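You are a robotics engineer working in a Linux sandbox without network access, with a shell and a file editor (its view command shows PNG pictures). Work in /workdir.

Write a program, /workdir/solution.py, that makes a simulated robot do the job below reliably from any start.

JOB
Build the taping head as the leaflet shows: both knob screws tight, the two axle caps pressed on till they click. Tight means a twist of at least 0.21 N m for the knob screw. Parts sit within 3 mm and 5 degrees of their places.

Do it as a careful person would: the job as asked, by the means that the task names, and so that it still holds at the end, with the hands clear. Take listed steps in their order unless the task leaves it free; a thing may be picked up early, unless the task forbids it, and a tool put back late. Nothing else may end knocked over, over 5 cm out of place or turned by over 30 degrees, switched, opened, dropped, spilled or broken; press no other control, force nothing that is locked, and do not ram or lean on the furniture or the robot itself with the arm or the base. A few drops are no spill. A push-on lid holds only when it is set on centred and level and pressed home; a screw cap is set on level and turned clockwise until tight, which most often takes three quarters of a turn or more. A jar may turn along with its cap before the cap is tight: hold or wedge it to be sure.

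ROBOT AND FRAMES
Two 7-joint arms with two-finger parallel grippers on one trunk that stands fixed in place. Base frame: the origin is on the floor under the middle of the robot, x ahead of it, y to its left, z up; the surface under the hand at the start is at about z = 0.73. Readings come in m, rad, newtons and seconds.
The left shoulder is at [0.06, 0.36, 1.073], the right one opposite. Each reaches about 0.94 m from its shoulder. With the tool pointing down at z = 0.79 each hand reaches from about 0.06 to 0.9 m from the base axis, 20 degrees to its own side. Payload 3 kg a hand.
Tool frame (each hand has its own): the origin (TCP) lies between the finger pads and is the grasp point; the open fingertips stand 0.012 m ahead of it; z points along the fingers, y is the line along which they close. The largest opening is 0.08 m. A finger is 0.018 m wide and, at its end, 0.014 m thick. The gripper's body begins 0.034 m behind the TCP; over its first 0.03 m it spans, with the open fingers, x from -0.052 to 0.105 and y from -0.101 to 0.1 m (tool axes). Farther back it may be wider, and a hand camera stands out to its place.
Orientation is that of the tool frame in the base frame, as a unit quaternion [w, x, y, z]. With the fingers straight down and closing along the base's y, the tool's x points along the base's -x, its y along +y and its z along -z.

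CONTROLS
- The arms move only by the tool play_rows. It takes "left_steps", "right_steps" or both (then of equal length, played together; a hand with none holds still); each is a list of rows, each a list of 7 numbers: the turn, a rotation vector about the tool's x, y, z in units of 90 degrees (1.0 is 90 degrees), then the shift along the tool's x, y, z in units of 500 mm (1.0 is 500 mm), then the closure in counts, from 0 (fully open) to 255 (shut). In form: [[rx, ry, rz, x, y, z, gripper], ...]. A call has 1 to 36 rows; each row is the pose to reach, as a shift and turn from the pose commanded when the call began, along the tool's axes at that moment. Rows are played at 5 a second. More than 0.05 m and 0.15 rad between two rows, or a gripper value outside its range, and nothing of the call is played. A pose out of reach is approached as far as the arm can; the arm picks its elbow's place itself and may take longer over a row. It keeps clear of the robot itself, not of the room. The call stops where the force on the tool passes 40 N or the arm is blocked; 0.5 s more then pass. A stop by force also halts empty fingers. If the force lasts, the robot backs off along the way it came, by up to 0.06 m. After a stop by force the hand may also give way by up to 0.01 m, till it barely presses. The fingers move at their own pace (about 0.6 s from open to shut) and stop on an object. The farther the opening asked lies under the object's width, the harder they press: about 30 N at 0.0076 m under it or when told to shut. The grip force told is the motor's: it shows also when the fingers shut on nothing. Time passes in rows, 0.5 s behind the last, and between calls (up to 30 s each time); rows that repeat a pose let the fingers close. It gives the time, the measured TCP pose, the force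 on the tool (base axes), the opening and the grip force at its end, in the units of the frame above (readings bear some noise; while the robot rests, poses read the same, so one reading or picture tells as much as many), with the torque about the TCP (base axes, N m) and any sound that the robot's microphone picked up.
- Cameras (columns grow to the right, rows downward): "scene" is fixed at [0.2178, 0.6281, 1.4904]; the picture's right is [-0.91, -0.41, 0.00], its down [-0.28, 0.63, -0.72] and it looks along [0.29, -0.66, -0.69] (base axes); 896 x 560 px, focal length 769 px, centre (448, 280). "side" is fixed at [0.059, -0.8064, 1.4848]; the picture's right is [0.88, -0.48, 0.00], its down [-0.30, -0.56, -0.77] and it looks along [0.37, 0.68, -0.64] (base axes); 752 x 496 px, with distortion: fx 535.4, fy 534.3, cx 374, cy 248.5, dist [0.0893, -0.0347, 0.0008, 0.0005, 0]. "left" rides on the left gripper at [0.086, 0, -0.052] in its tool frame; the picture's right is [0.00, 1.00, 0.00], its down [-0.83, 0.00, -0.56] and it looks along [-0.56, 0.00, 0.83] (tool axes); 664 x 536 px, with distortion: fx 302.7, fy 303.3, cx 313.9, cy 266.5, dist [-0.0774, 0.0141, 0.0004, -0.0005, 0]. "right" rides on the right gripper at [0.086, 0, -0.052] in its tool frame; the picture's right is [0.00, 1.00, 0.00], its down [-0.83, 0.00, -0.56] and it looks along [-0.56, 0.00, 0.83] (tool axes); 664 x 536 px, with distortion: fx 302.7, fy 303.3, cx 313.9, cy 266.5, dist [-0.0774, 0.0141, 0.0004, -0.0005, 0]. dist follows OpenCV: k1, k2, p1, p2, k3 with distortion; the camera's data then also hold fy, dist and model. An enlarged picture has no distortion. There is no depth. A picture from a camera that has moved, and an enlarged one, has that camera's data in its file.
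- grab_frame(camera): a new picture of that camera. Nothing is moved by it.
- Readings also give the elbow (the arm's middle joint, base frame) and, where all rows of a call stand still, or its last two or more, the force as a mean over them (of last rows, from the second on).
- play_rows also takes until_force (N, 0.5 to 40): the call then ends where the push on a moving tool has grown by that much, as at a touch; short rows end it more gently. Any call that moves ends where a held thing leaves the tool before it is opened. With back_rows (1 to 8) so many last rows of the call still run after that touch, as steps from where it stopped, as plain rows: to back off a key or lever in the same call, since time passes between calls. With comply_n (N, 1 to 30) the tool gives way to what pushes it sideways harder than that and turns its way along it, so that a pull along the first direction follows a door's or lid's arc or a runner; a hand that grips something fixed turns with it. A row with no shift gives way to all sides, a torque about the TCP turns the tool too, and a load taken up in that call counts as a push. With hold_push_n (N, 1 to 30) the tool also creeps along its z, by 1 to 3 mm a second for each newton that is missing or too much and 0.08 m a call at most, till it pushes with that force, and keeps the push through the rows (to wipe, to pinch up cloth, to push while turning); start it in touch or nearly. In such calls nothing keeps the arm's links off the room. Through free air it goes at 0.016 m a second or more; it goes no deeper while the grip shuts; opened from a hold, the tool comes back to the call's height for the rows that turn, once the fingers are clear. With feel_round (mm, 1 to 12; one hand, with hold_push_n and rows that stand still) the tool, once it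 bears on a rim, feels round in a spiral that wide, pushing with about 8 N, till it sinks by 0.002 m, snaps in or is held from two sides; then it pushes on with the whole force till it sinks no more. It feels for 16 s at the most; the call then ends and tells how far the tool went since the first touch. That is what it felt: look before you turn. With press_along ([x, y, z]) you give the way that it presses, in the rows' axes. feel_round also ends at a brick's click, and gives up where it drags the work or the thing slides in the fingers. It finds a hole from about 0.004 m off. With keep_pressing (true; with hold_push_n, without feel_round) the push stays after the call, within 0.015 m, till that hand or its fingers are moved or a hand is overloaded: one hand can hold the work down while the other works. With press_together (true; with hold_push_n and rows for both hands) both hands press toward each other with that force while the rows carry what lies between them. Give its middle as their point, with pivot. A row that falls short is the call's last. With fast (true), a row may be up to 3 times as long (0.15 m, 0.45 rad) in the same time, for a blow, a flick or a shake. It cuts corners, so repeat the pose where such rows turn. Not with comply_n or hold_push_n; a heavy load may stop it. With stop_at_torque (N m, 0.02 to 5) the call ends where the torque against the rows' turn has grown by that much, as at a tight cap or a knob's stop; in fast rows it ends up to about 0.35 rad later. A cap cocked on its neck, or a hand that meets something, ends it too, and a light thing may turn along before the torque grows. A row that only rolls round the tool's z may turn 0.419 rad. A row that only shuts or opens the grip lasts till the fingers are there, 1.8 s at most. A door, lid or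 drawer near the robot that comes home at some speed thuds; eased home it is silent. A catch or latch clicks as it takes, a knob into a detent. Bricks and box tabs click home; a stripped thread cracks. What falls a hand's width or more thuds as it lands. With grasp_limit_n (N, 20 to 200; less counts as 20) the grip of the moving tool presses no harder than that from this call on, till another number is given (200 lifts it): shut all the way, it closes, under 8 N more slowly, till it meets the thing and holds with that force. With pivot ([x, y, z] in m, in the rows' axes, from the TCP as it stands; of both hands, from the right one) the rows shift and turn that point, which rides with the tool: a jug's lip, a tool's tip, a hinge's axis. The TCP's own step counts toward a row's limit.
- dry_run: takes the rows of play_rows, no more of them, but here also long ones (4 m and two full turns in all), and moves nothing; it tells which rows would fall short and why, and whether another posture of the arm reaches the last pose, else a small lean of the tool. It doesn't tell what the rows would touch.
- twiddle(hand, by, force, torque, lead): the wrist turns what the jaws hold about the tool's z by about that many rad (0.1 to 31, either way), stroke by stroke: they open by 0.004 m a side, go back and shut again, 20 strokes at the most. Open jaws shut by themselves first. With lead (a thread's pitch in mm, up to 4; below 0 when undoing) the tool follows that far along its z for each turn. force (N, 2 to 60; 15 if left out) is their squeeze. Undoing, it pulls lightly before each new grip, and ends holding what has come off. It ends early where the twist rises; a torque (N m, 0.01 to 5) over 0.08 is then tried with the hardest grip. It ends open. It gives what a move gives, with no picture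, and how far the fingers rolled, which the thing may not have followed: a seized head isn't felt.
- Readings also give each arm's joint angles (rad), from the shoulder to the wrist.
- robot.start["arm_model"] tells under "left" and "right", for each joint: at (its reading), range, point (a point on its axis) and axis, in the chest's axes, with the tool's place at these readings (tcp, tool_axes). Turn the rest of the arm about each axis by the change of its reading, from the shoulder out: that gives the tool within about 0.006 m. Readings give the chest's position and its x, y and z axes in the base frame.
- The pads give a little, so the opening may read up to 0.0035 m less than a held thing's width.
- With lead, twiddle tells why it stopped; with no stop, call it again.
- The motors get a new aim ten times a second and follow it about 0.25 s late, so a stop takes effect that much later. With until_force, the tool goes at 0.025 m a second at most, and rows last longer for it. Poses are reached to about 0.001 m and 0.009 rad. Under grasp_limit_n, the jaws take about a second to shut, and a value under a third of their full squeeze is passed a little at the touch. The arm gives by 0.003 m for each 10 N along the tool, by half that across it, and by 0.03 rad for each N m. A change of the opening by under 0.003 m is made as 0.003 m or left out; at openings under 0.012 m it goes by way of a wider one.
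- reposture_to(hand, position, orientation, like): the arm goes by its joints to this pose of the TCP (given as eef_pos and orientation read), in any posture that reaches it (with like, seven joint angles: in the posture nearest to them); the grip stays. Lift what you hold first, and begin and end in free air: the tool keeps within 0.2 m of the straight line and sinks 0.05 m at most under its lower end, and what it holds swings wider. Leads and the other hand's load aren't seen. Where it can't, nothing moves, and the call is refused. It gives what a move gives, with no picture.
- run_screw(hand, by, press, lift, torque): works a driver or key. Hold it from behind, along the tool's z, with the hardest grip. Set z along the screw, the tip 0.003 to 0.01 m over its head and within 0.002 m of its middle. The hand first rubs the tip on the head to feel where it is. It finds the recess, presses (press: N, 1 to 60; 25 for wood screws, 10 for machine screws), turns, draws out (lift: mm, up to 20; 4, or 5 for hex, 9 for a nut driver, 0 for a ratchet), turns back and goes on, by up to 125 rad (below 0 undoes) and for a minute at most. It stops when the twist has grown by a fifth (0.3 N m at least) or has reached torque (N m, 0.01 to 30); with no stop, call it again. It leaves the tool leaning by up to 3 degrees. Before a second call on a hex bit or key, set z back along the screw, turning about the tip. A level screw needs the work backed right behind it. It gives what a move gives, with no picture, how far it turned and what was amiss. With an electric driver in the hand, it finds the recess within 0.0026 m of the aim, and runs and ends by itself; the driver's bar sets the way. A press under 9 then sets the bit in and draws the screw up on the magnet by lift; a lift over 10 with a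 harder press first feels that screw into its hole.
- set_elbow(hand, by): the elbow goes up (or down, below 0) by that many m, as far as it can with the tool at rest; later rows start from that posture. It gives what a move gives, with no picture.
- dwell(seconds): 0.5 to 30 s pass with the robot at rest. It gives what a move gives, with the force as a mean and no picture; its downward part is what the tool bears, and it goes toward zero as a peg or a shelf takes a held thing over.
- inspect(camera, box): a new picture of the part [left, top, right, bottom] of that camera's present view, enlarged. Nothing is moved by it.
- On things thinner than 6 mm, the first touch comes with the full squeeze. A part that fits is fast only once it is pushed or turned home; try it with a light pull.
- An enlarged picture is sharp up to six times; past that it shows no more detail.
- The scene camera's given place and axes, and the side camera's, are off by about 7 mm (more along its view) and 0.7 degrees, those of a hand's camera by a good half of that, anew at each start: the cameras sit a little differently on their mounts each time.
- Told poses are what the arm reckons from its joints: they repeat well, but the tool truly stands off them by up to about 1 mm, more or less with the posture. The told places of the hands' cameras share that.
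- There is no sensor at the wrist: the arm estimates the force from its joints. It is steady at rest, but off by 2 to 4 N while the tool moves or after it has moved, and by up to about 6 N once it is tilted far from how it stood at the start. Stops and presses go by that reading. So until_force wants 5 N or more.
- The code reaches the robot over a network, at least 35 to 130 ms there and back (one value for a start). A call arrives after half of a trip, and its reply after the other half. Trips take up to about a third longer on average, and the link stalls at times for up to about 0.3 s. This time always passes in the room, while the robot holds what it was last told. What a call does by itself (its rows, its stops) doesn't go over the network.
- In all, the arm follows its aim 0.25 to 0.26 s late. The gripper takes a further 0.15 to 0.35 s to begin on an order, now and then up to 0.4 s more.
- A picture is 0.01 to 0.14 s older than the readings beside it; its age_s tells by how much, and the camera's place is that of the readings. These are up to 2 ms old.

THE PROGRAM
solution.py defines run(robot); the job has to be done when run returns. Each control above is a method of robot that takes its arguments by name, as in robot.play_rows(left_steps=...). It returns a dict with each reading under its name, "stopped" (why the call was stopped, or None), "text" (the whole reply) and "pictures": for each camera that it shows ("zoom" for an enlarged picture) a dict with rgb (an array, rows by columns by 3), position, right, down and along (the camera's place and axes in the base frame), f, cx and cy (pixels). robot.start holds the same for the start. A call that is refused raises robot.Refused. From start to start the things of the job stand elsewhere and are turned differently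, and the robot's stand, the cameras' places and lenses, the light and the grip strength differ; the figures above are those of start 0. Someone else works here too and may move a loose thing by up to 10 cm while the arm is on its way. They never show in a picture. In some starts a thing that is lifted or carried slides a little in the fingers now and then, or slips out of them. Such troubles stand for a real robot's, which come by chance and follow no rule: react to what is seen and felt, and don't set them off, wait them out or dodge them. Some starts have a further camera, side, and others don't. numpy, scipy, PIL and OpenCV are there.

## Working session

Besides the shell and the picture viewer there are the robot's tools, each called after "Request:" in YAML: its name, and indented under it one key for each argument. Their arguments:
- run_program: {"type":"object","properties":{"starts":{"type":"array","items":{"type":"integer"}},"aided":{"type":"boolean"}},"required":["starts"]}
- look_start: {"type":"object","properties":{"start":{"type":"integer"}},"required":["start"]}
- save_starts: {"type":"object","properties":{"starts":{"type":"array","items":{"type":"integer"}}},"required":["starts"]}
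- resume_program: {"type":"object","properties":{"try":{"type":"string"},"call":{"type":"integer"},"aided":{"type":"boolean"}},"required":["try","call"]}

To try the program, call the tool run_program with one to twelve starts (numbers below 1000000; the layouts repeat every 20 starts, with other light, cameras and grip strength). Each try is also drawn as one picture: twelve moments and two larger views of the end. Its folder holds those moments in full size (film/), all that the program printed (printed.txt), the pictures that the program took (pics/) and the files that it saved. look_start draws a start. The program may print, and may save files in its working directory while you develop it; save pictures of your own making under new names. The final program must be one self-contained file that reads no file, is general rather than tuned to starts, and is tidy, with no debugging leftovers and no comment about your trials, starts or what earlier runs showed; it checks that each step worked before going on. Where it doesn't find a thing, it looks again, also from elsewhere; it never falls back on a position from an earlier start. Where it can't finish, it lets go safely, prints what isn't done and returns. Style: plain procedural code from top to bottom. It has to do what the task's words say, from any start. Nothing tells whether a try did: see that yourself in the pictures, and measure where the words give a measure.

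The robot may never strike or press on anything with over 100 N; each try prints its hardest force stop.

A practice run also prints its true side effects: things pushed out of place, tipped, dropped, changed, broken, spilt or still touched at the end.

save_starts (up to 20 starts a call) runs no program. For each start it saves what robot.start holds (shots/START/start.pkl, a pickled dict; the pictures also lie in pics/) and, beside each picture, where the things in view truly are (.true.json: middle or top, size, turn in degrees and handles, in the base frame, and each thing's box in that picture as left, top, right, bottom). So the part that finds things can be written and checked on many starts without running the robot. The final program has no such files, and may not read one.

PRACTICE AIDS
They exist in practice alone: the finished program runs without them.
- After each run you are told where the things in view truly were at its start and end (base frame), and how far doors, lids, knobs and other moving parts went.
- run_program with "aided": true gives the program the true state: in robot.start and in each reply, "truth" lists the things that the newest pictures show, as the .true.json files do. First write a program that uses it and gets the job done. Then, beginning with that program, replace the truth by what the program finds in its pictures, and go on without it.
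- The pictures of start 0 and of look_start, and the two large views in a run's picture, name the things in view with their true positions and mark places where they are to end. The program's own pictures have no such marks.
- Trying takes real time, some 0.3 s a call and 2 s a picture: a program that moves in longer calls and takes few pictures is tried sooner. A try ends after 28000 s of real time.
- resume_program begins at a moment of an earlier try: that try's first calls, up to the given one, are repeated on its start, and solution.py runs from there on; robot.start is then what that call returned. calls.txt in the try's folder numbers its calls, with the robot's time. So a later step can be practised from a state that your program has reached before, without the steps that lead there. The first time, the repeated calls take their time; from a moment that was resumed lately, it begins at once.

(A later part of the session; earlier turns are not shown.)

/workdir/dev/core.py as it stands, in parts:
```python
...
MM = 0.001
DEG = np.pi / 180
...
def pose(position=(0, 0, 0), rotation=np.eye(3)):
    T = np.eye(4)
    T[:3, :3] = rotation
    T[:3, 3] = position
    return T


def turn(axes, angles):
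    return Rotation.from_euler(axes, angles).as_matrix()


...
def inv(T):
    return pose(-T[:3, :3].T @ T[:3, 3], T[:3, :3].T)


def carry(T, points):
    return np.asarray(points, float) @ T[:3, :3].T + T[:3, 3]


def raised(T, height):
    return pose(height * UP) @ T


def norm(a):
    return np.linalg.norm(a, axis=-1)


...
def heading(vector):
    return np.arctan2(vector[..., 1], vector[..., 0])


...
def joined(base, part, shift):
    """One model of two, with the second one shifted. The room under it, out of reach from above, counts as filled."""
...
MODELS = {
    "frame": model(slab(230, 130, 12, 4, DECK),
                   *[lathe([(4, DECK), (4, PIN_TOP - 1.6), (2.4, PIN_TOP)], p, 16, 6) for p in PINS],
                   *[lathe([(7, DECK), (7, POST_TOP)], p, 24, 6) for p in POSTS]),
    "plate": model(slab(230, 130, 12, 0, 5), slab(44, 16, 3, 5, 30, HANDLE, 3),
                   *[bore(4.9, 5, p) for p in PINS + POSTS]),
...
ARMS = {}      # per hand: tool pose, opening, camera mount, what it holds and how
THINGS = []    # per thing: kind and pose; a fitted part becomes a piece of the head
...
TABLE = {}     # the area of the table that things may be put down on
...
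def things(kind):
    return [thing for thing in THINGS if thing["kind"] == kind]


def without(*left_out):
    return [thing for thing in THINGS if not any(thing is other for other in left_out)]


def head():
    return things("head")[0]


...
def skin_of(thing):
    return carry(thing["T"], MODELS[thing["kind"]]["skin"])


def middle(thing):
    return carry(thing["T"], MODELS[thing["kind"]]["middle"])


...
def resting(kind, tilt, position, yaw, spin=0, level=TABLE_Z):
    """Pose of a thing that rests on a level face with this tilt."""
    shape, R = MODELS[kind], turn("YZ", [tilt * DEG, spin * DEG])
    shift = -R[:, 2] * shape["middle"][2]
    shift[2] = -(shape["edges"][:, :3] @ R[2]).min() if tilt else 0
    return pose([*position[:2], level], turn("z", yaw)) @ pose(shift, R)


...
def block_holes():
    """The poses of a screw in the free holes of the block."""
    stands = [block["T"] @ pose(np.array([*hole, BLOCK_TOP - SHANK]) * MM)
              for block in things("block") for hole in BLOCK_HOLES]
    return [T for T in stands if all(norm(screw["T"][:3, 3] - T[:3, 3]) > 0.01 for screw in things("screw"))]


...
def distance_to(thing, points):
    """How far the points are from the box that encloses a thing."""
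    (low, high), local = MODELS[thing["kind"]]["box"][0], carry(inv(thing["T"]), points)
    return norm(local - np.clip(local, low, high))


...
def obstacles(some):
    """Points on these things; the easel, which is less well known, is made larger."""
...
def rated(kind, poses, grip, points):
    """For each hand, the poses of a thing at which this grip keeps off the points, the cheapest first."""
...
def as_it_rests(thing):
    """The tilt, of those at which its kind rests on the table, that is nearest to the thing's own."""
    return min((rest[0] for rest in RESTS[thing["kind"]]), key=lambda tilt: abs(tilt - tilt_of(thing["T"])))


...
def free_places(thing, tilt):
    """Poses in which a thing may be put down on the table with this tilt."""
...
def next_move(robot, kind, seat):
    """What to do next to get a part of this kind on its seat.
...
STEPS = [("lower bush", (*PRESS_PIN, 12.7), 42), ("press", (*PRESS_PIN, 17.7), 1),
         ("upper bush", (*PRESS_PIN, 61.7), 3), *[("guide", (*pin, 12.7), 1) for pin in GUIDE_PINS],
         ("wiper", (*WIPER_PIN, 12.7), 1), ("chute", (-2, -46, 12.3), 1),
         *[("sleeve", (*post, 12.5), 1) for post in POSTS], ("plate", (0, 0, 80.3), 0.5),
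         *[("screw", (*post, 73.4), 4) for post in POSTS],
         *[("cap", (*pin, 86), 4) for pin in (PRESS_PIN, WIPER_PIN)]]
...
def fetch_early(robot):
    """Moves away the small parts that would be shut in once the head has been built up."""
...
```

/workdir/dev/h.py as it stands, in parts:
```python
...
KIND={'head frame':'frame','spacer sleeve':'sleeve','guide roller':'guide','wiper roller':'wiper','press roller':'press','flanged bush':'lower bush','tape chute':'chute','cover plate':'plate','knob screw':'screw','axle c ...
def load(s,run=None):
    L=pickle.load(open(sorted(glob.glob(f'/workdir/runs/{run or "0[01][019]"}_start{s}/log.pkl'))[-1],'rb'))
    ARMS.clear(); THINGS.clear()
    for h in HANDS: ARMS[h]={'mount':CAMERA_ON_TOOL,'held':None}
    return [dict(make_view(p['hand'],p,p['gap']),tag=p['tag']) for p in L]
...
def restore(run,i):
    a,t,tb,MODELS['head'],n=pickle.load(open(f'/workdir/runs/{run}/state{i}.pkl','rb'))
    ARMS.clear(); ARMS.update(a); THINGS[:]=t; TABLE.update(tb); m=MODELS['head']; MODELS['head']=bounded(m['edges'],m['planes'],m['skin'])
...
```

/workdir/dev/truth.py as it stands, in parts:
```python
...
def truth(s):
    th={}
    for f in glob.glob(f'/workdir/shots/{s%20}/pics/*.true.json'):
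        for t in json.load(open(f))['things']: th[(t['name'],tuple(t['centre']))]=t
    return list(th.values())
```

View /workdir/dev/leaf.png

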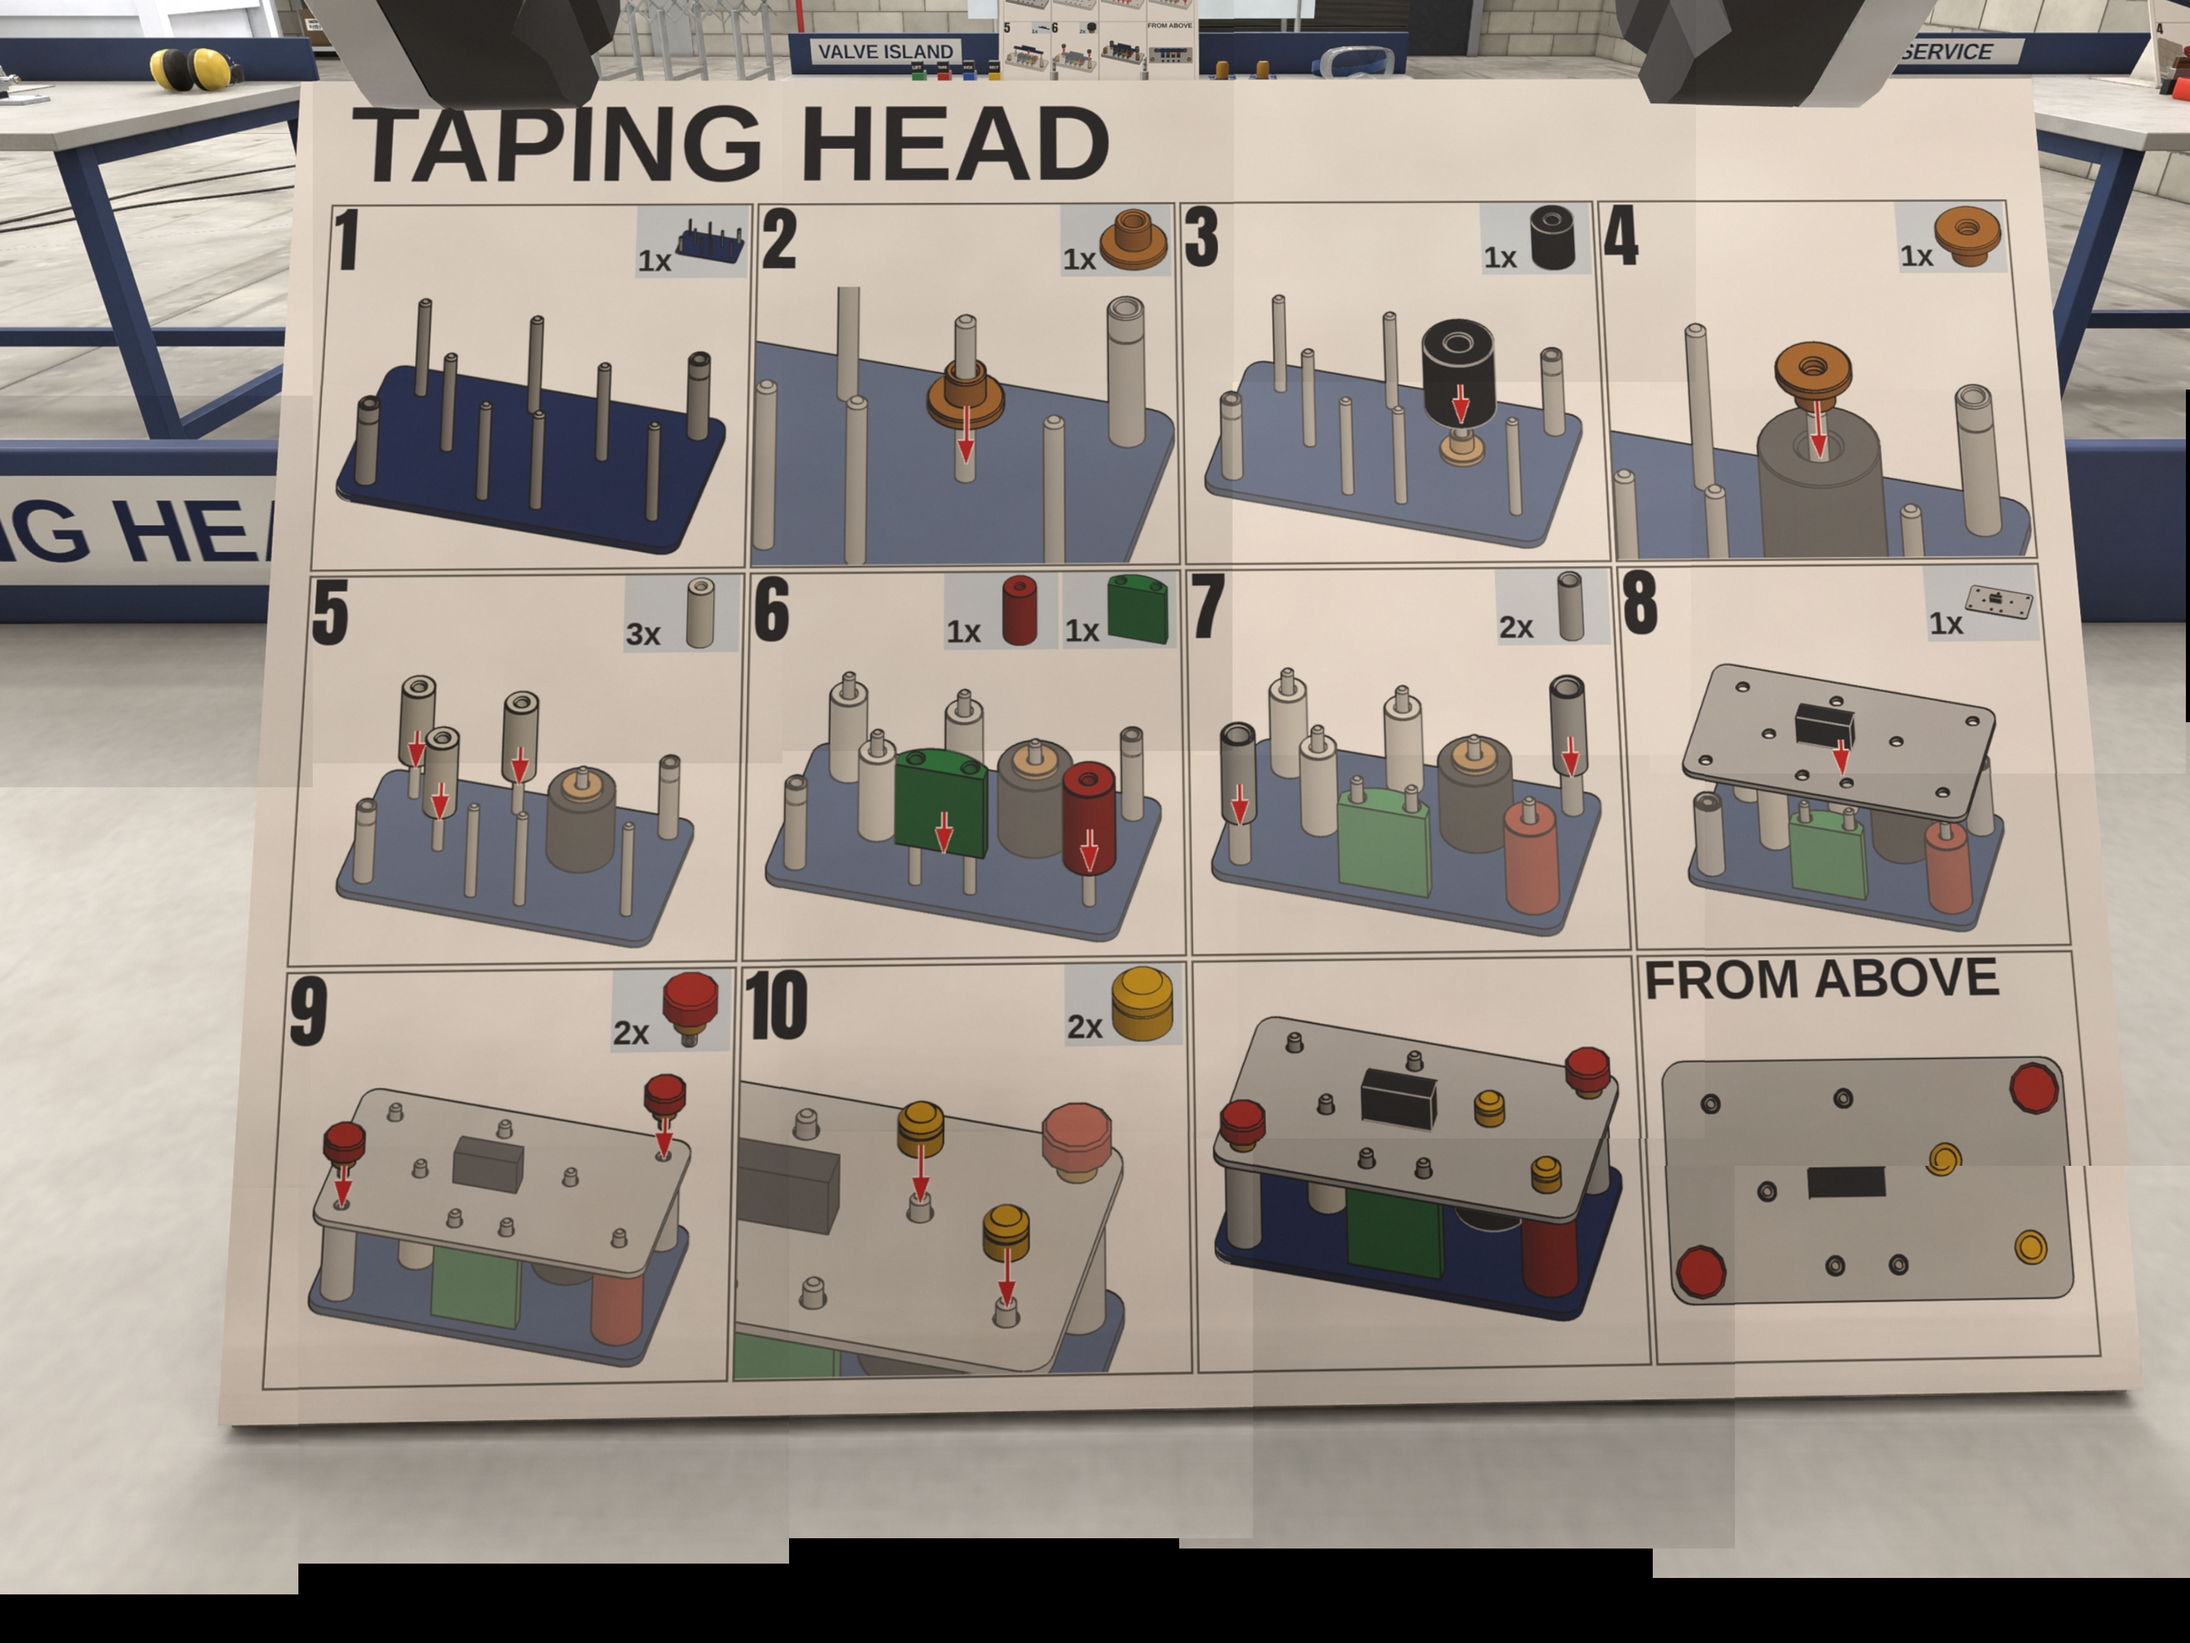

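```bash
cd /workdir/dev; cat t62.py; cat truth.py | head -40
```

```text
from h import *
import sys
core.in_reach=lambda *a: True
core.make_room=lambda *a: None
core.is_parked=lambda h: False
core.rake=lambda *a: False
core.shift_head=lambda *a: False
core.tip_frame=lambda *a: False
def cost(th,hand,tool,goals):
    grip=inv(th['T'])@tool; P=obstacles(without(th))
    a=rated(th['kind'],[th['T']],grip,P)[hand][0][0]; b=rated(th['kind'],goals,grip,P)[hand][0]
    return a+b[0],b[1],grip
def take(robot,hand,thing,grip):
    core.LAST=(thing,grip); return True
def set_aside(robot,hand):
    t,grip=core.LAST
    goals=block_holes() if t['kind']=='screw' else []
    r=rated(t['kind'],goals,grip,obstacles(without(t)))[hand] if goals else []
    r=r or rated(t['kind'],free_places(t,as_it_rests(t)),grip,obstacles(without(t)))[hand]
    t['T']=r[0][1]; OUT.append('early-'+t['kind'])
core.take=take; core.set_aside=set_aside
seen=set(); RUNS=sys.argv[1:]
for r in RUNS:
    restore(r,0); OUT=[]; t0=time.time()
    for n_,(kind,place,stop) in enumerate(STEPS):
        k_=len(OUT); fetch_early(None)
        if len(OUT)>k_: OUT.append(f'@{n_}')
        seat=pose(np.array(place)*MM)
        for n in range(5):
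            try: th,hand,tool,goals,host=next_move(None,kind,raised(seat,stop*MM))
            except Trouble: OUT.append('FAIL '+kind); th=things(kind)[0]; break
            c,G,grip=cost(th,hand,tool,goals)
            if c>4 or (host is not head() and kind!='screw'): OUT.append(f"{th['kind']}{'' if host is head() else '*'}:{c:.1f}")
            if host is head(): break
            th['T']=G
        MODELS['head']=joined(MODELS['head'],MODELS[kind],seat[:3,3]); THINGS[:]=without(th)
    print(r,OUT,round(time.time()-t0),flush=True)
import json,glob,numpy as np
def truth(s):
    th={}
    for f in glob.glob(f'/workdir/shots/{s%20}/pics/*.true.json'):
        for t in json.load(open(f))['things']: th[(t['name'],tuple(t['centre']))]=t
    return list(th.values())
```

```bash
cd /workdir/dev; cat > t70.py <<'E'
from h import *
runs={}
for d in sorted(glob.glob('/workdir/runs/04[78]_start*')): runs[int(d.split('start')[1])%20]=os.path.basename(d)
L={}
for s,r in sorted(runs.items()):
    restore(r,0); E=things('easel')[0]; H=head()
    tr=truth(s)
    # put loose things at their true start places
    out=[]
    for name in set(t['name'] for t in tr):
        if name not in KIND or name=='head frame': continue
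        pts=[t for t in tr if t['name']==name]
        for t in pts: out.append((KIND[name],np.array(t['centre']),t))
    L[s]=dict(E=E['T'].copy(),H=H['T'].copy(),B=things('block')[0]['T'].copy(),P=things('plate')[0]['T'].copy(),parts=out,area=TABLE['area'].copy())
    rad={'sleeve':11,'guide':10.5,'wiper':16,'press':23,'lower bush':14,'chute':30,'screw':18,'cap':8.5}
    sm=[(k,c) for k,c,_ in out if k!='plate']
    dd=min(norm(a[1][:2]-b[1][:2])-(rad[a[0]]+rad[b[0]])*MM for i,a in enumerate(sm) for b in sm[:i])
    def dist(th): return min((norm(skin_of(th)[:,:2]-c[:2]).min()-rad[k]*MM,k) for k,c in sm)
    print(s,len(out),'E',E['T'][:2,3],round(heading(E['T'][:2,2])/DEG),'H-E',(H['T']-E['T'])[:2,3],'B-E',(L[s]['B']-E['T'])[:2,3],'P-E',(L[s]['P']-E['T'])[:2,3],'pp %.3f'%dd,*['%s %.3f %s'%(n[0],*dist(things(n)[0])) for n in ('head','easel','block','plate')])
pickle.dump(L,open('layouts.pkl','wb'))
E
python t70.py
```

```text
0 15 E [ 0.782 -0.111] -179 H-E [-0.337  0.102] B-E [-0.218 -0.278] P-E [-0.329 -0.342] pp 0.012 h 0.034 lower bush e 0.046 screw b 0.033 cap p 0.057 cap
1 15 E [ 0.747 -0.065] -179 H-E [-0.305  0.054] B-E [-0.232 -0.275] P-E [-0.371 -0.249] pp 0.018 h 0.025 lower bush e 0.060 guide b 0.027 screw p 0.037 cap
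2 15 E [ 0.691 -0.06 ] 174 H-E [-0.291 -0.021] B-E [-0.228 -0.33 ] P-E [-0.382 -0.342] pp 0.036 h 0.037 chute e 0.050 screw b 0.038 cap p 0.045 screw
3 15 E [ 0.938 -0.13 ] -180 H-E [-0.288  0.08 ] B-E [-0.224 -0.211] P-E [-0.337 -0.197] pp 0.026 h 0.010 chute e 0.028 cap b 0.109 cap p 0.026 cap
4 15 E [ 0.798 -0.06 ] -168 H-E [-0.213  0.015] B-E [-0.234 -0.33 ] P-E [-0.357 -0.289] pp 0.029 h 0.032 sleeve e 0.091 press b 0.068 screw p 0.049 screw
5 15 E [ 0.841 -0.086] 170 H-E [-0.28  -0.026] B-E [-0.227 -0.306] P-E [-0.385 -0.324] pp 0.026 h 0.035 press e 0.018 screw b 0.038 cap p 0.058 guide
6 15 E [0.686 0.038] -179 H-E [-0.277 -0.086] B-E [-0.221 -0.378] P-E [-0.399 -0.35 ] pp 0.024 h 0.010 screw e 0.038 sleeve b 0.031 screw p 0.023 cap
7 15 E [ 0.744 -0.082] -170 H-E [-0.255  0.039] B-E [-0.23 -0.26] P-E [-0.362 -0.327] pp 0.019 h 0.029 lower bush e 0.058 press b 0.037 screw p 0.116 cap
8 15 E [ 0.705 -0.161] -171 H-E [-0.323 -0.019] B-E [-0.239 -0.278] P-E [-0.398 -0.378] pp 0.030 h 0.028 chute e 0.075 sleeve b 0.002 screw p 0.037 screw
9 15 E [ 0.795 -0.052] -178 H-E [-0.218 -0.034] B-E [-0.23  -0.337] P-E [-0.376 -0.359] pp 0.038 h 0.031 guide e 0.102 sleeve b 0.053 cap p 0.052 cap
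10 15 E [ 0.735 -0.138] 178 H-E [-0.312 -0.009] B-E [-0.221 -0.303] P-E [-0.39  -0.282] pp 0.031 h 0.038 screw e 0.056 cap b 0.032 screw p 0.059 screw
11 15 E [ 0.779 -0.151] 178 H-E [-0.276  0.082] B-E [-0.214 -0.191] P-E [-0.368 -0.218] pp 0.022 h 0.007 screw e 0.034 cap b 0.063 cap p 0.109 screw
12 15 E [ 0.833 -0.138] -168 H-E [-0.306  0.1  ] B-E [-0.219 -0.201] P-E [-0.324 -0.166] pp 0.028 h 0.017 wiper e 0.055 guide b 0.006 screw p 0.044 cap
13 15 E [ 0.771 -0.004] -174 H-E [-0.2    0.064] B-E [-0.201 -0.282] P-E [-0.359 -0.247] pp 0.034 h 0.032 press e 0.104 cap b -0.000 screw p 0.044 screw
14 15 E [ 0.809 -0.024] -169 H-E [-0.26  -0.129] B-E [-0.195 -0.417] P-E [-0.348 -0.414] pp 0.024 h 0.020 cap e 0.097 chute b 0.063 screw p 0.041 cap
15 15 E [ 0.68  -0.058] 180 H-E [-0.289  0.089] B-E [-0.215 -0.232] P-E [-0.363 -0.227] pp 0.011 h 0.039 lower bush e 0.035 screw b 0.049 screw p 0.027 cap
16 15 E [ 0.773 -0.057] -176 H-E [-0.228 -0.033] B-E [-0.208 -0.333] P-E [-0.353 -0.41 ] pp 0.034 h 0.036 lower bush e 0.104 screw b 0.077 screw p 0.064 cap
17 15 E [ 0.689 -0.029] -177 H-E [-0.278 -0.082] B-E [-0.224 -0.361] P-E [-0.365 -0.421] pp 0.036 h 0.017 screw e 0.044 wiper b 0.040 screw p 0.112 screw
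18 15 E [0.785 0.127] -174 H-E [-0.264 -0.115] B-E [-0.22  -0.366] P-E [-0.38  -0.375] pp 0.014 h 0.054 guide e 0.036 sleeve b 0.048 screw p 0.029 screw
19 15 E [ 0.725 -0.127] -176 H-E [-0.268  0.074] B-E [-0.194 -0.217] P-E [-0.372 -0.224] pp 0.050 h 0.042 guide e 0.027 lower bush b 0.019 screw p 0.056 screw
```

```bash
cd /workdir/dev; cat > t71.py <<'E'
from h import *
import copy
core.in_reach=lambda *a: True
core.make_room=lambda *a: None
core.is_parked=lambda h: False
core.rake=lambda *a: False
core.shift_head=lambda *a: False
core.tip_frame=lambda *a: False
def cost(th,hand,tool,goals):
    grip=inv(th['T'])@tool; P=obstacles(without(th))
    a=rated(th['kind'],[th['T']],grip,P)[hand][0][0]; b=rated(th['kind'],goals,grip,P)[hand][0]
    return a+b[0],b[1],grip
def take(robot,hand,thing,grip):
    core.LAST=(thing,grip); return True
def set_aside(robot,hand):
    t,grip=core.LAST
    goals=block_holes() if t['kind']=='screw' else []
    r=rated(t['kind'],goals,grip,obstacles(without(t)))[hand] if goals else []
    r=r or rated(t['kind'],free_places(t,as_it_rests(t)),grip,obstacles(without(t)))[hand]
    t['T']=r[0][1]; OUT.append('early-'+t['kind'])
core.take=take; core.set_aside=set_aside
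L=pickle.load(open('layouts.pkl','rb'))
runs={int(d.split('start')[1])%20:os.path.basename(d) for d in sorted(glob.glob('/workdir/runs/04[78]_start*'))}
pool={True:[],False:[]}
for s,l in L.items():
    for k,c,_ in l['parts']:
        if k!='plate': pool[k in('screw','cap')].append((c[:2]-l['H'][:2,3]))
def make(seed):
    g=np.random.default_rng(seed); s=int(g.integers(20)); restore(runs[s],0); l=L[s]
    H,E=head(),things('easel')[0]
    sh=pose([g.uniform(-.015,.03),g.uniform(-.03,.03),0])
    for t in THINGS: t['T']=sh@t['T']; t.pop('sure',None)
    TABLE['area']=TABLE['area']+sh[:2,3]
    if g.random()<.4: H['T']=H['T']@pose(rotation=turn('z',np.pi))
    H['T']=H['T']@pose(rotation=turn('z',g.normal()*6*DEG))
    P=things('plate')[0]; P['T']=sh@l['P']@pose(rotation=turn('z',g.normal()*5*DEG+np.pi*g.integers(2)))
    placed=[H,E,P,things('block')[0]]; need={'head':.012,'easel':.02,'plate':.023,'block':.008}
    loose=[t for t in THINGS if not any(t is p for p in placed)]
    near=min(c[0]-l['E'][0,3] for _,c,_ in l['parts'])+E['T'][0,3]
    for t in loose:
        k=t['kind']
        for n in range(3000):
            pl=pool[k in('screw','cap')]; xy=pl[g.integers(len(pl))]+g.uniform(-.03,.03,2)+H['T'][:2,3]
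            if not max(near-.01,.22)<xy[0]<E['T'][0,3]+.03: continue
            t['T']=resting(k,65.5 if k=='screw' else 0,xy,g.uniform(0,7),0)
            sk=skin_of(t)[::3,:2]
            if all(cKDTree(skin_of(o)[::2,:2]).query(sk)[0].min()>need.get(o['kind'],.014)+.002 for o in placed) and (np.abs(carry(inv(H['T']),middle(t))[:2])>[.125,.075]).any() and distance_to(P,middle(t))>.02 and distance_to(E,middle(t))>.02: break
        placed.append(t)
    return s
if __name__=='__main__':
  for seed in range(int(sys.argv[1]),int(sys.argv[2])):
    s=make(seed); OUT=[]; t0=time.time()
    for n_,(kind,place,stop) in enumerate(STEPS):
        k_=len(OUT); fetch_early(None)
        if len(OUT)>k_: OUT.append(f'@{n_}')
        seat=pose(np.array(place)*MM)
        for n in range(8):
            try: th,hand,tool,goals,host=next_move(None,kind,raised(seat,stop*MM))
            except Trouble:
                OUT.append('FAIL '+kind); th=things(kind)[0]
                pickle.dump((ARMS,THINGS,TABLE,MODELS['head'],n_),open(f'/tmp/fail{seed}_{n_}.pkl','wb')); break
            c,G,grip=cost(th,hand,tool,goals)
            if c>6 or (host is not head() and kind!='screw'): OUT.append(f"{th['kind']}{'' if host is head() else '*'}:{c:.1f}")
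            if host is head(): break
            th['T']=G
        else: OUT.append('FAIL loop '+kind); th=things(kind)[0]
        MODELS['head']=joined(MODELS['head'],MODELS[kind],seat[:3,3]); THINGS[:]=without(th)
    print(seed,s,OUT,round(time.time()-t0),flush=True)
E
export OMP_NUM_THREADS=1 OPENBLAS_NUM_THREADS=1; (timeout 540 python t71.py 0 100 > /tmp/s0.txt 2>&1 &) ; timeout 540 python t71.py 100 200 > /tmp/s1.txt 2>&1; cat /tmp/s0.txt /tmp/s1.txt | wc -l; grep -h "FAIL\|Error\|Trace" /tmp/s0.txt /tmp/s1.txt | cut -c1-220; head -12 /tmp/s0.txt | cut -c1-200
```

```text
59
0 17 ['screw*:9.8', 'screw*:7.0'] 15
1 9 ['screw*:6.3'] 20
2 16 ['early-screw', '@0', 'screw*:6.3'] 16
3 16 ['early-screw', '@0', 'chute:13.0', 'screw*:6.9'] 21
4 14 ['early-screw', '@0', 'guide*:0.0'] 24
5 13 [] 19
6 8 ['screw*:7.6'] 17
7 18 ['early-screw', '@0'] 19
8 14 ['chute:13.0'] 17
9 8 ['early-screw', '@0'] 17
10 15 [] 19
11 2 ['screw*:6.1'] 18
```

```bash
cd /workdir/dev; export OMP_NUM_THREADS=1 OPENBLAS_NUM_THREADS=1; cp core.py core_048.py; (timeout 3000 python t71.py 200 400 > /tmp/s2.txt 2>&1 &) ; (timeout 3000 python t71.py 400 600 > /tmp/s3.txt 2>&1 &); cat ../src/10_base.py
```

```text
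"""Builds the taping head of the leaflet.

The parts are found and measured by fitting edge models to the pictures of the
hand cameras. Every part is looked at before it is taken, again in the fingers
over its seat, and once more after it has been let go.
Poses are 4 x 4 matrices in metres; the models are written in millimetres.
"""
import itertools
import re

import cv2
import numpy as np
from scipy.optimize import least_squares
from scipy.spatial import cKDTree
from scipy.spatial.transform import Rotation

MM = 0.001
DEG = np.pi / 180
TABLE_Z = 0.73
HANDS = ("left", "right")
UP = np.array([0.0, 0.0, 1.0])


# ---------------------------------------------------------------- geometry

def pose(position=(0, 0, 0), rotation=np.eye(3)):
    T = np.eye(4)
    T[:3, :3] = rotation
    T[:3, 3] = position
    return T


def turn(axes, angles):
    return Rotation.from_euler(axes, angles).as_matrix()


def twist(x):
    return pose(x[:3], Rotation.from_rotvec(x[3:]).as_matrix())


def untwist(T):
    return np.r_[T[:3, 3], Rotation.from_matrix(T[:3, :3]).as_rotvec()]


def inv(T):
    return pose(-T[:3, :3].T @ T[:3, 3], T[:3, :3].T)


def carry(T, points):
    return np.asarray(points, float) @ T[:3, :3].T + T[:3, 3]


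def raised(T, height):
    return pose(height * UP) @ T


def norm(a):
    return np.linalg.norm(a, axis=-1)


def unit(a):
    return a / np.maximum(norm(a), 1e-12)[..., None]


def wrap(angle):
    return (angle + np.pi) % (2 * np.pi) - np.pi


def heading(vector):
    return np.arctan2(vector[..., 1], vector[..., 0])


def lean(T):
    """Angle between the z axis of a pose and the vertical, up or down."""
    return np.arccos(np.minimum(1.0, np.abs(T[..., 2, 2])))


def pointing(yaw, tilt=0.0):
    """Tool rotation with the fingers down; a positive tilt lifts the camera."""
    return turn("ZY", [yaw, np.pi + tilt])


# ------------------------------------------------------------------ models
# A piece is (edges, planes). A row of edges holds a point, the edge's
# direction, the normals of the two faces that meet there, and its type.

SMOOTH, CREASE, BORE = 0, 1, 2


def circle(radius, z, at=(0, 0), sides=32):
    a = np.arange(sides) * 2 * np.pi / sides
    return np.c_[at[0] + radius * np.cos(a), at[1] + radius * np.sin(a), np.full(sides, z)]


def rounded(length, width, radius, z, at=(0, 0), steps=4):
    corners = []
    for k, (sx, sy) in enumerate([(1, 1), (-1, 1), (-1, -1), (1, -1)]):
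        a = np.linspace(k, k + 1, steps) * np.pi / 2
        corners.append(np.c_[at[0] + sx * (length / 2 - radius) + radius * np.cos(a),
                             at[1] + sy * (width / 2 - radius) + radius * np.sin(a), np.full(steps, z)])
    return np.vstack(corners)


def edge_points(a, b, face_a, face_b, step):
    a, b, face_a, face_b = (q.reshape(-1, 3) for q in (a, b, face_a, face_b))
    counts = np.maximum(1, np.round(norm(b - a) / step)).astype(int)
    i = np.repeat(np.arange(len(a)), counts)
    along = np.concatenate([(np.arange(n) + 0.5) / n for n in counts])[:, None]
    kind = np.where((face_a * face_b).sum(1) < np.cos(40 * DEG), CREASE, SMOOTH)
    return np.c_[a[i] + along * (b - a)[i], unit(b - a)[i], face_a[i], face_b[i], kind[i]]


def solid(rings, step=3.0):
    """Convex body through level rings of points, from bottom to top."""
    rings = np.array(rings, float)
    following = np.roll(rings, -1, 1)
    sides = unit(np.cross(following[:-1] - rings[:-1], rings[1:] - rings[:-1]))
    lid = np.broadcast_to(UP, sides[:1].shape)
    faces = np.concatenate([-lid, sides, lid])
    edges = np.vstack([edge_points(rings, following, faces[:-1], faces[1:], step),
                       edge_points(rings[:-1], rings[1:], np.roll(sides, 1, 1), sides, step)])
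    offsets = np.r_[(sides * rings[:-1]).sum(2).ravel(), -rings[0, 0, 2], rings[-1, 0, 2]]
    return edges, np.c_[np.vstack([sides.reshape(-1, 3), -UP, UP]), offsets]


def lathe(profile, at=(0, 0), sides=32, step=3.0):
    return solid([circle(r, z, at, sides) for r, z in profile], step)


def slab(length, width, radius, bottom, top, at=(0, 0), step=4.0):
    return solid([rounded(length, width, radius, z, at) for z in (bottom, top)], step)


def bore(radius, z, at=(0, 0), facing=1):
    points = circle(radius, z, at, 20)
    normal = np.broadcast_to(facing * UP, points.shape)
    along = unit(np.cross(UP, points - [*at, z]))
    return np.c_[points, along, normal, normal, np.full(len(points), BORE)], None


def tube(radius, height, hole):
    profile = [(radius - 0.8, 0), (radius, 0.8), (radius, height - 0.8), (radius - 0.8, height)]
    return [lathe(profile), bore(hole, height - 1.5), bore(hole, 1.5, facing=-1)]


def skin(edges, planes):
    """Points all over a piece: its edges, and a grid on its top face."""
    low, high = edges[:, :3].min(0), edges[:, :3].max(0)
    x, y = np.meshgrid(np.arange(low[0], high[0], 8.0), np.arange(low[1], high[1], 8.0))
    grid = np.c_[x.ravel(), y.ravel(), np.full(x.size, high[2])]
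    grid = grid[(grid @ planes[:, :3].T <= planes[:, 3] + 0.01).all(1)]
    points = np.vstack([edges[:, :3], grid])
    return points[np.unique(np.round(points / 4), axis=0, return_index=True)[1]]


def bounded(edges, planes, points):
    low, high = edges[:, :3].min(0), edges[:, :3].max(0)
    return {"edges": edges, "planes": planes, "skin": points, "middle": (low + high) / 2,
            "radius": norm(edges[:, :3] - (low + high) / 2).max(), "height": high[2], "box": np.array([[low, high]])}


def model(*pieces):
    edges = np.vstack([e for e, _ in pieces])
    edges[:, :3] *= MM
    bodies = [(e, p) for e, p in pieces if p is not None]
    return bounded(edges, [p * [1, 1, 1, MM] for _, p in bodies], np.vstack([skin(e, p) for e, p in bodies]) * MM)


def joined(base, part, shift):
    """One model of two, with the second one shifted. The room under it, out of reach from above, counts as filled."""
    edges = part["edges"] + np.r_[shift, np.zeros(10)]
    planes = [np.c_[p[:, :3], p[:, 3] + p[:, :3] @ shift] for p in part["planes"]]
    foot = part["skin"][part["skin"][:, 2] < MM] + shift
    skirt = [foot - depth * UP for depth in np.arange(0.012, shift[2] - 0.01, 0.012)]
    return bounded(np.vstack([base["edges"], edges]), base["planes"] + planes,
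                   np.vstack([base["skin"], part["skin"] + shift, *skirt]))


GUIDE_PINS = [(-88, 42), (-12, 44), (-56, -6)]
CHUTE_PINS = [(-20, -46), (16, -46)]
PRESS_PIN = (44, 10)
WIPER_PIN = (92, -38)
PINS = GUIDE_PINS + CHUTE_PINS + [PRESS_PIN, WIPER_PIN]
POSTS = [(-98, -48), (98, 48)]
BLOCK_HOLES = [(-32, 0), (32, 0)]
HANDLE = (-10, -2)
DECK, POST_TOP, PIN_TOP, PLATE_TOP, BLOCK_TOP = 12, 79.5, 95, 85, 30
SHANK = 12
CHUTE_OUTLINE = [(-29, -9), (29, -9)] + [(x, 12 - 9.6 * (x / 29) ** 2) for x in np.linspace(29, -29, 9)]

MODELS = {
    "frame": model(slab(230, 130, 12, 4, DECK),
                   *[lathe([(4, DECK), (4, PIN_TOP - 1.6), (2.4, PIN_TOP)], p, 16, 6) for p in PINS],
                   *[lathe([(7, DECK), (7, POST_TOP)], p, 24, 6) for p in POSTS]),
    "plate": model(slab(230, 130, 12, 0, 5), slab(44, 16, 3, 5, 30, HANDLE, 3),
                   *[bore(4.9, 5, p) for p in PINS + POSTS]),
    "block": model(slab(108, 44, 4, 0, BLOCK_TOP), *[bore(4.7, BLOCK_TOP - 1, p) for p in BLOCK_HOLES]),
    "easel": model(slab(293, 412, 1, -12, 0, step=8)),
    "guide": model(*tube(12, 66, 4.4)),
    "wiper": model(*tube(17, 66, 4.4)),
    "press": model(*tube(24, 57, 8.4)),
    "sleeve": model(*tube(11, 68, 7.45)),
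    "lower bush": model(lathe([(14.2, 0), (15, 0.8), (15, 4.2), (14.2, 5)]),
                        lathe([(7.9, 5), (7.9, 17.2), (7.1, 18)]), bore(4.4, 16.8), bore(4.4, 1.2, facing=-1)),
    "upper bush": model(lathe([(14.2, 13), (15, 13.8), (15, 17.2), (14.2, 18)]),
                        lathe([(7.1, 0), (7.9, 0.8), (7.9, 13)]), bore(4.4, 16.8), bore(4.4, 1.2, facing=-1)),
    "chute": model(solid([np.c_[CHUTE_OUTLINE, np.full(11, z)] for z in (0, 66)]),
                   *[bore(4.45, z, (x, 0), f) for x in (-18, 18) for z, f in ((64.7, 1), (1.3, -1))]),
    "screw": model(lathe([(3.6, 0), (3.6, SHANK)], sides=16, step=2), lathe([(8, SHANK), (8, 21.5)], step=2),
                   lathe([(12.3, 21.5), (13.8, 23), (13.8, 33.5), (12.3, 35)], step=2)),
    "cap": model(lathe([(9, 0), (9, 13), (6, 16)], step=2), bore(4.3, 1, facing=-1)),
}

NAMES = {"head": "head frame", "plate": "cover plate", "block": "screw block", "guide": "guide roller",
         "wiper": "wiper roller", "press": "press roller", "sleeve": "spacer sleeve", "chute": "tape chute",
         "lower bush": "lower flanged bush", "upper bush": "upper flanged bush", "screw": "knob screw",
         "cap": "axle cap", "easel": "leaflet"}

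# Boxes that enclose the hand, in its tool frame: low corner, high corner.
HAND_BOXES = [((-21, -102, -128), (21, 102, -34)),
              ((-53, -18, -82), (-21, 18, -42)),
              ((73, -16, -84), (108, 16, -47)),
              ((21, -8, -100), (80, 8, -64)),
              ((-46, -46, -160), (46, 46, -95)),
              ((-56, -56, -290), (56, 56, -150))]
FINGER_BOXES = [((-9, 0, -10), (9, 15, 12)), ((-10, 3, -18), (10, 21, -10)), ((-11, 8, -34), (11, 27, -18))]


def hand_boxes(opening):
    """Low and high corners of the six finger boxes and of the hand's other boxes."""
    finger = np.array(FINGER_BOXES) * MM + [0, opening / 2, 0]
    return np.concatenate([finger, np.sort(finger * [1, -1, 1], axis=1), np.array(HAND_BOXES) * MM])


# ------------------------------------------------------------------- state

ARMS = {}      # per hand: tool pose, opening, camera mount, what it holds and how
THINGS = []    # per thing: kind and pose; a fitted part becomes a piece of the head
SOUNDS = []    # what the microphone has picked up
MISSES = []    # hands and tool poses at which the arm has fallen short or a grasp has failed
TABLE = {}     # the area of the table that things may be put down on


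class Trouble(Exception):
    """The job cannot go on."""


def things(kind):
    return [thing for thing in THINGS if thing["kind"] == kind]


def without(*left_out):
    return [thing for thing in THINGS if not any(thing is other for other in left_out)]


def head():
    return things("head")[0]


def is_covered():
    """Whether the plate, whose handle stands over the pins, is on the head."""
    return bool(MODELS["head"]["height"] > (PIN_TOP + 10) * MM)


def follow():
    """Lets held things follow the hand."""
    for arm in ARMS.values():
        if arm["held"]:
            arm["held"]["T"] = arm["tool"] @ inv(arm["grip"])


def skin_of(thing):
    return carry(thing["T"], MODELS[thing["kind"]]["skin"])


def middle(thing):
    return carry(thing["T"], MODELS[thing["kind"]]["middle"])


def tilt_of(T):
    """Degrees by which a thing is tipped from standing upright."""
    return np.arccos(np.clip(T[2, 2], -1, 1)) / DEG


def upright(T):
    return tilt_of(T) < 20
```

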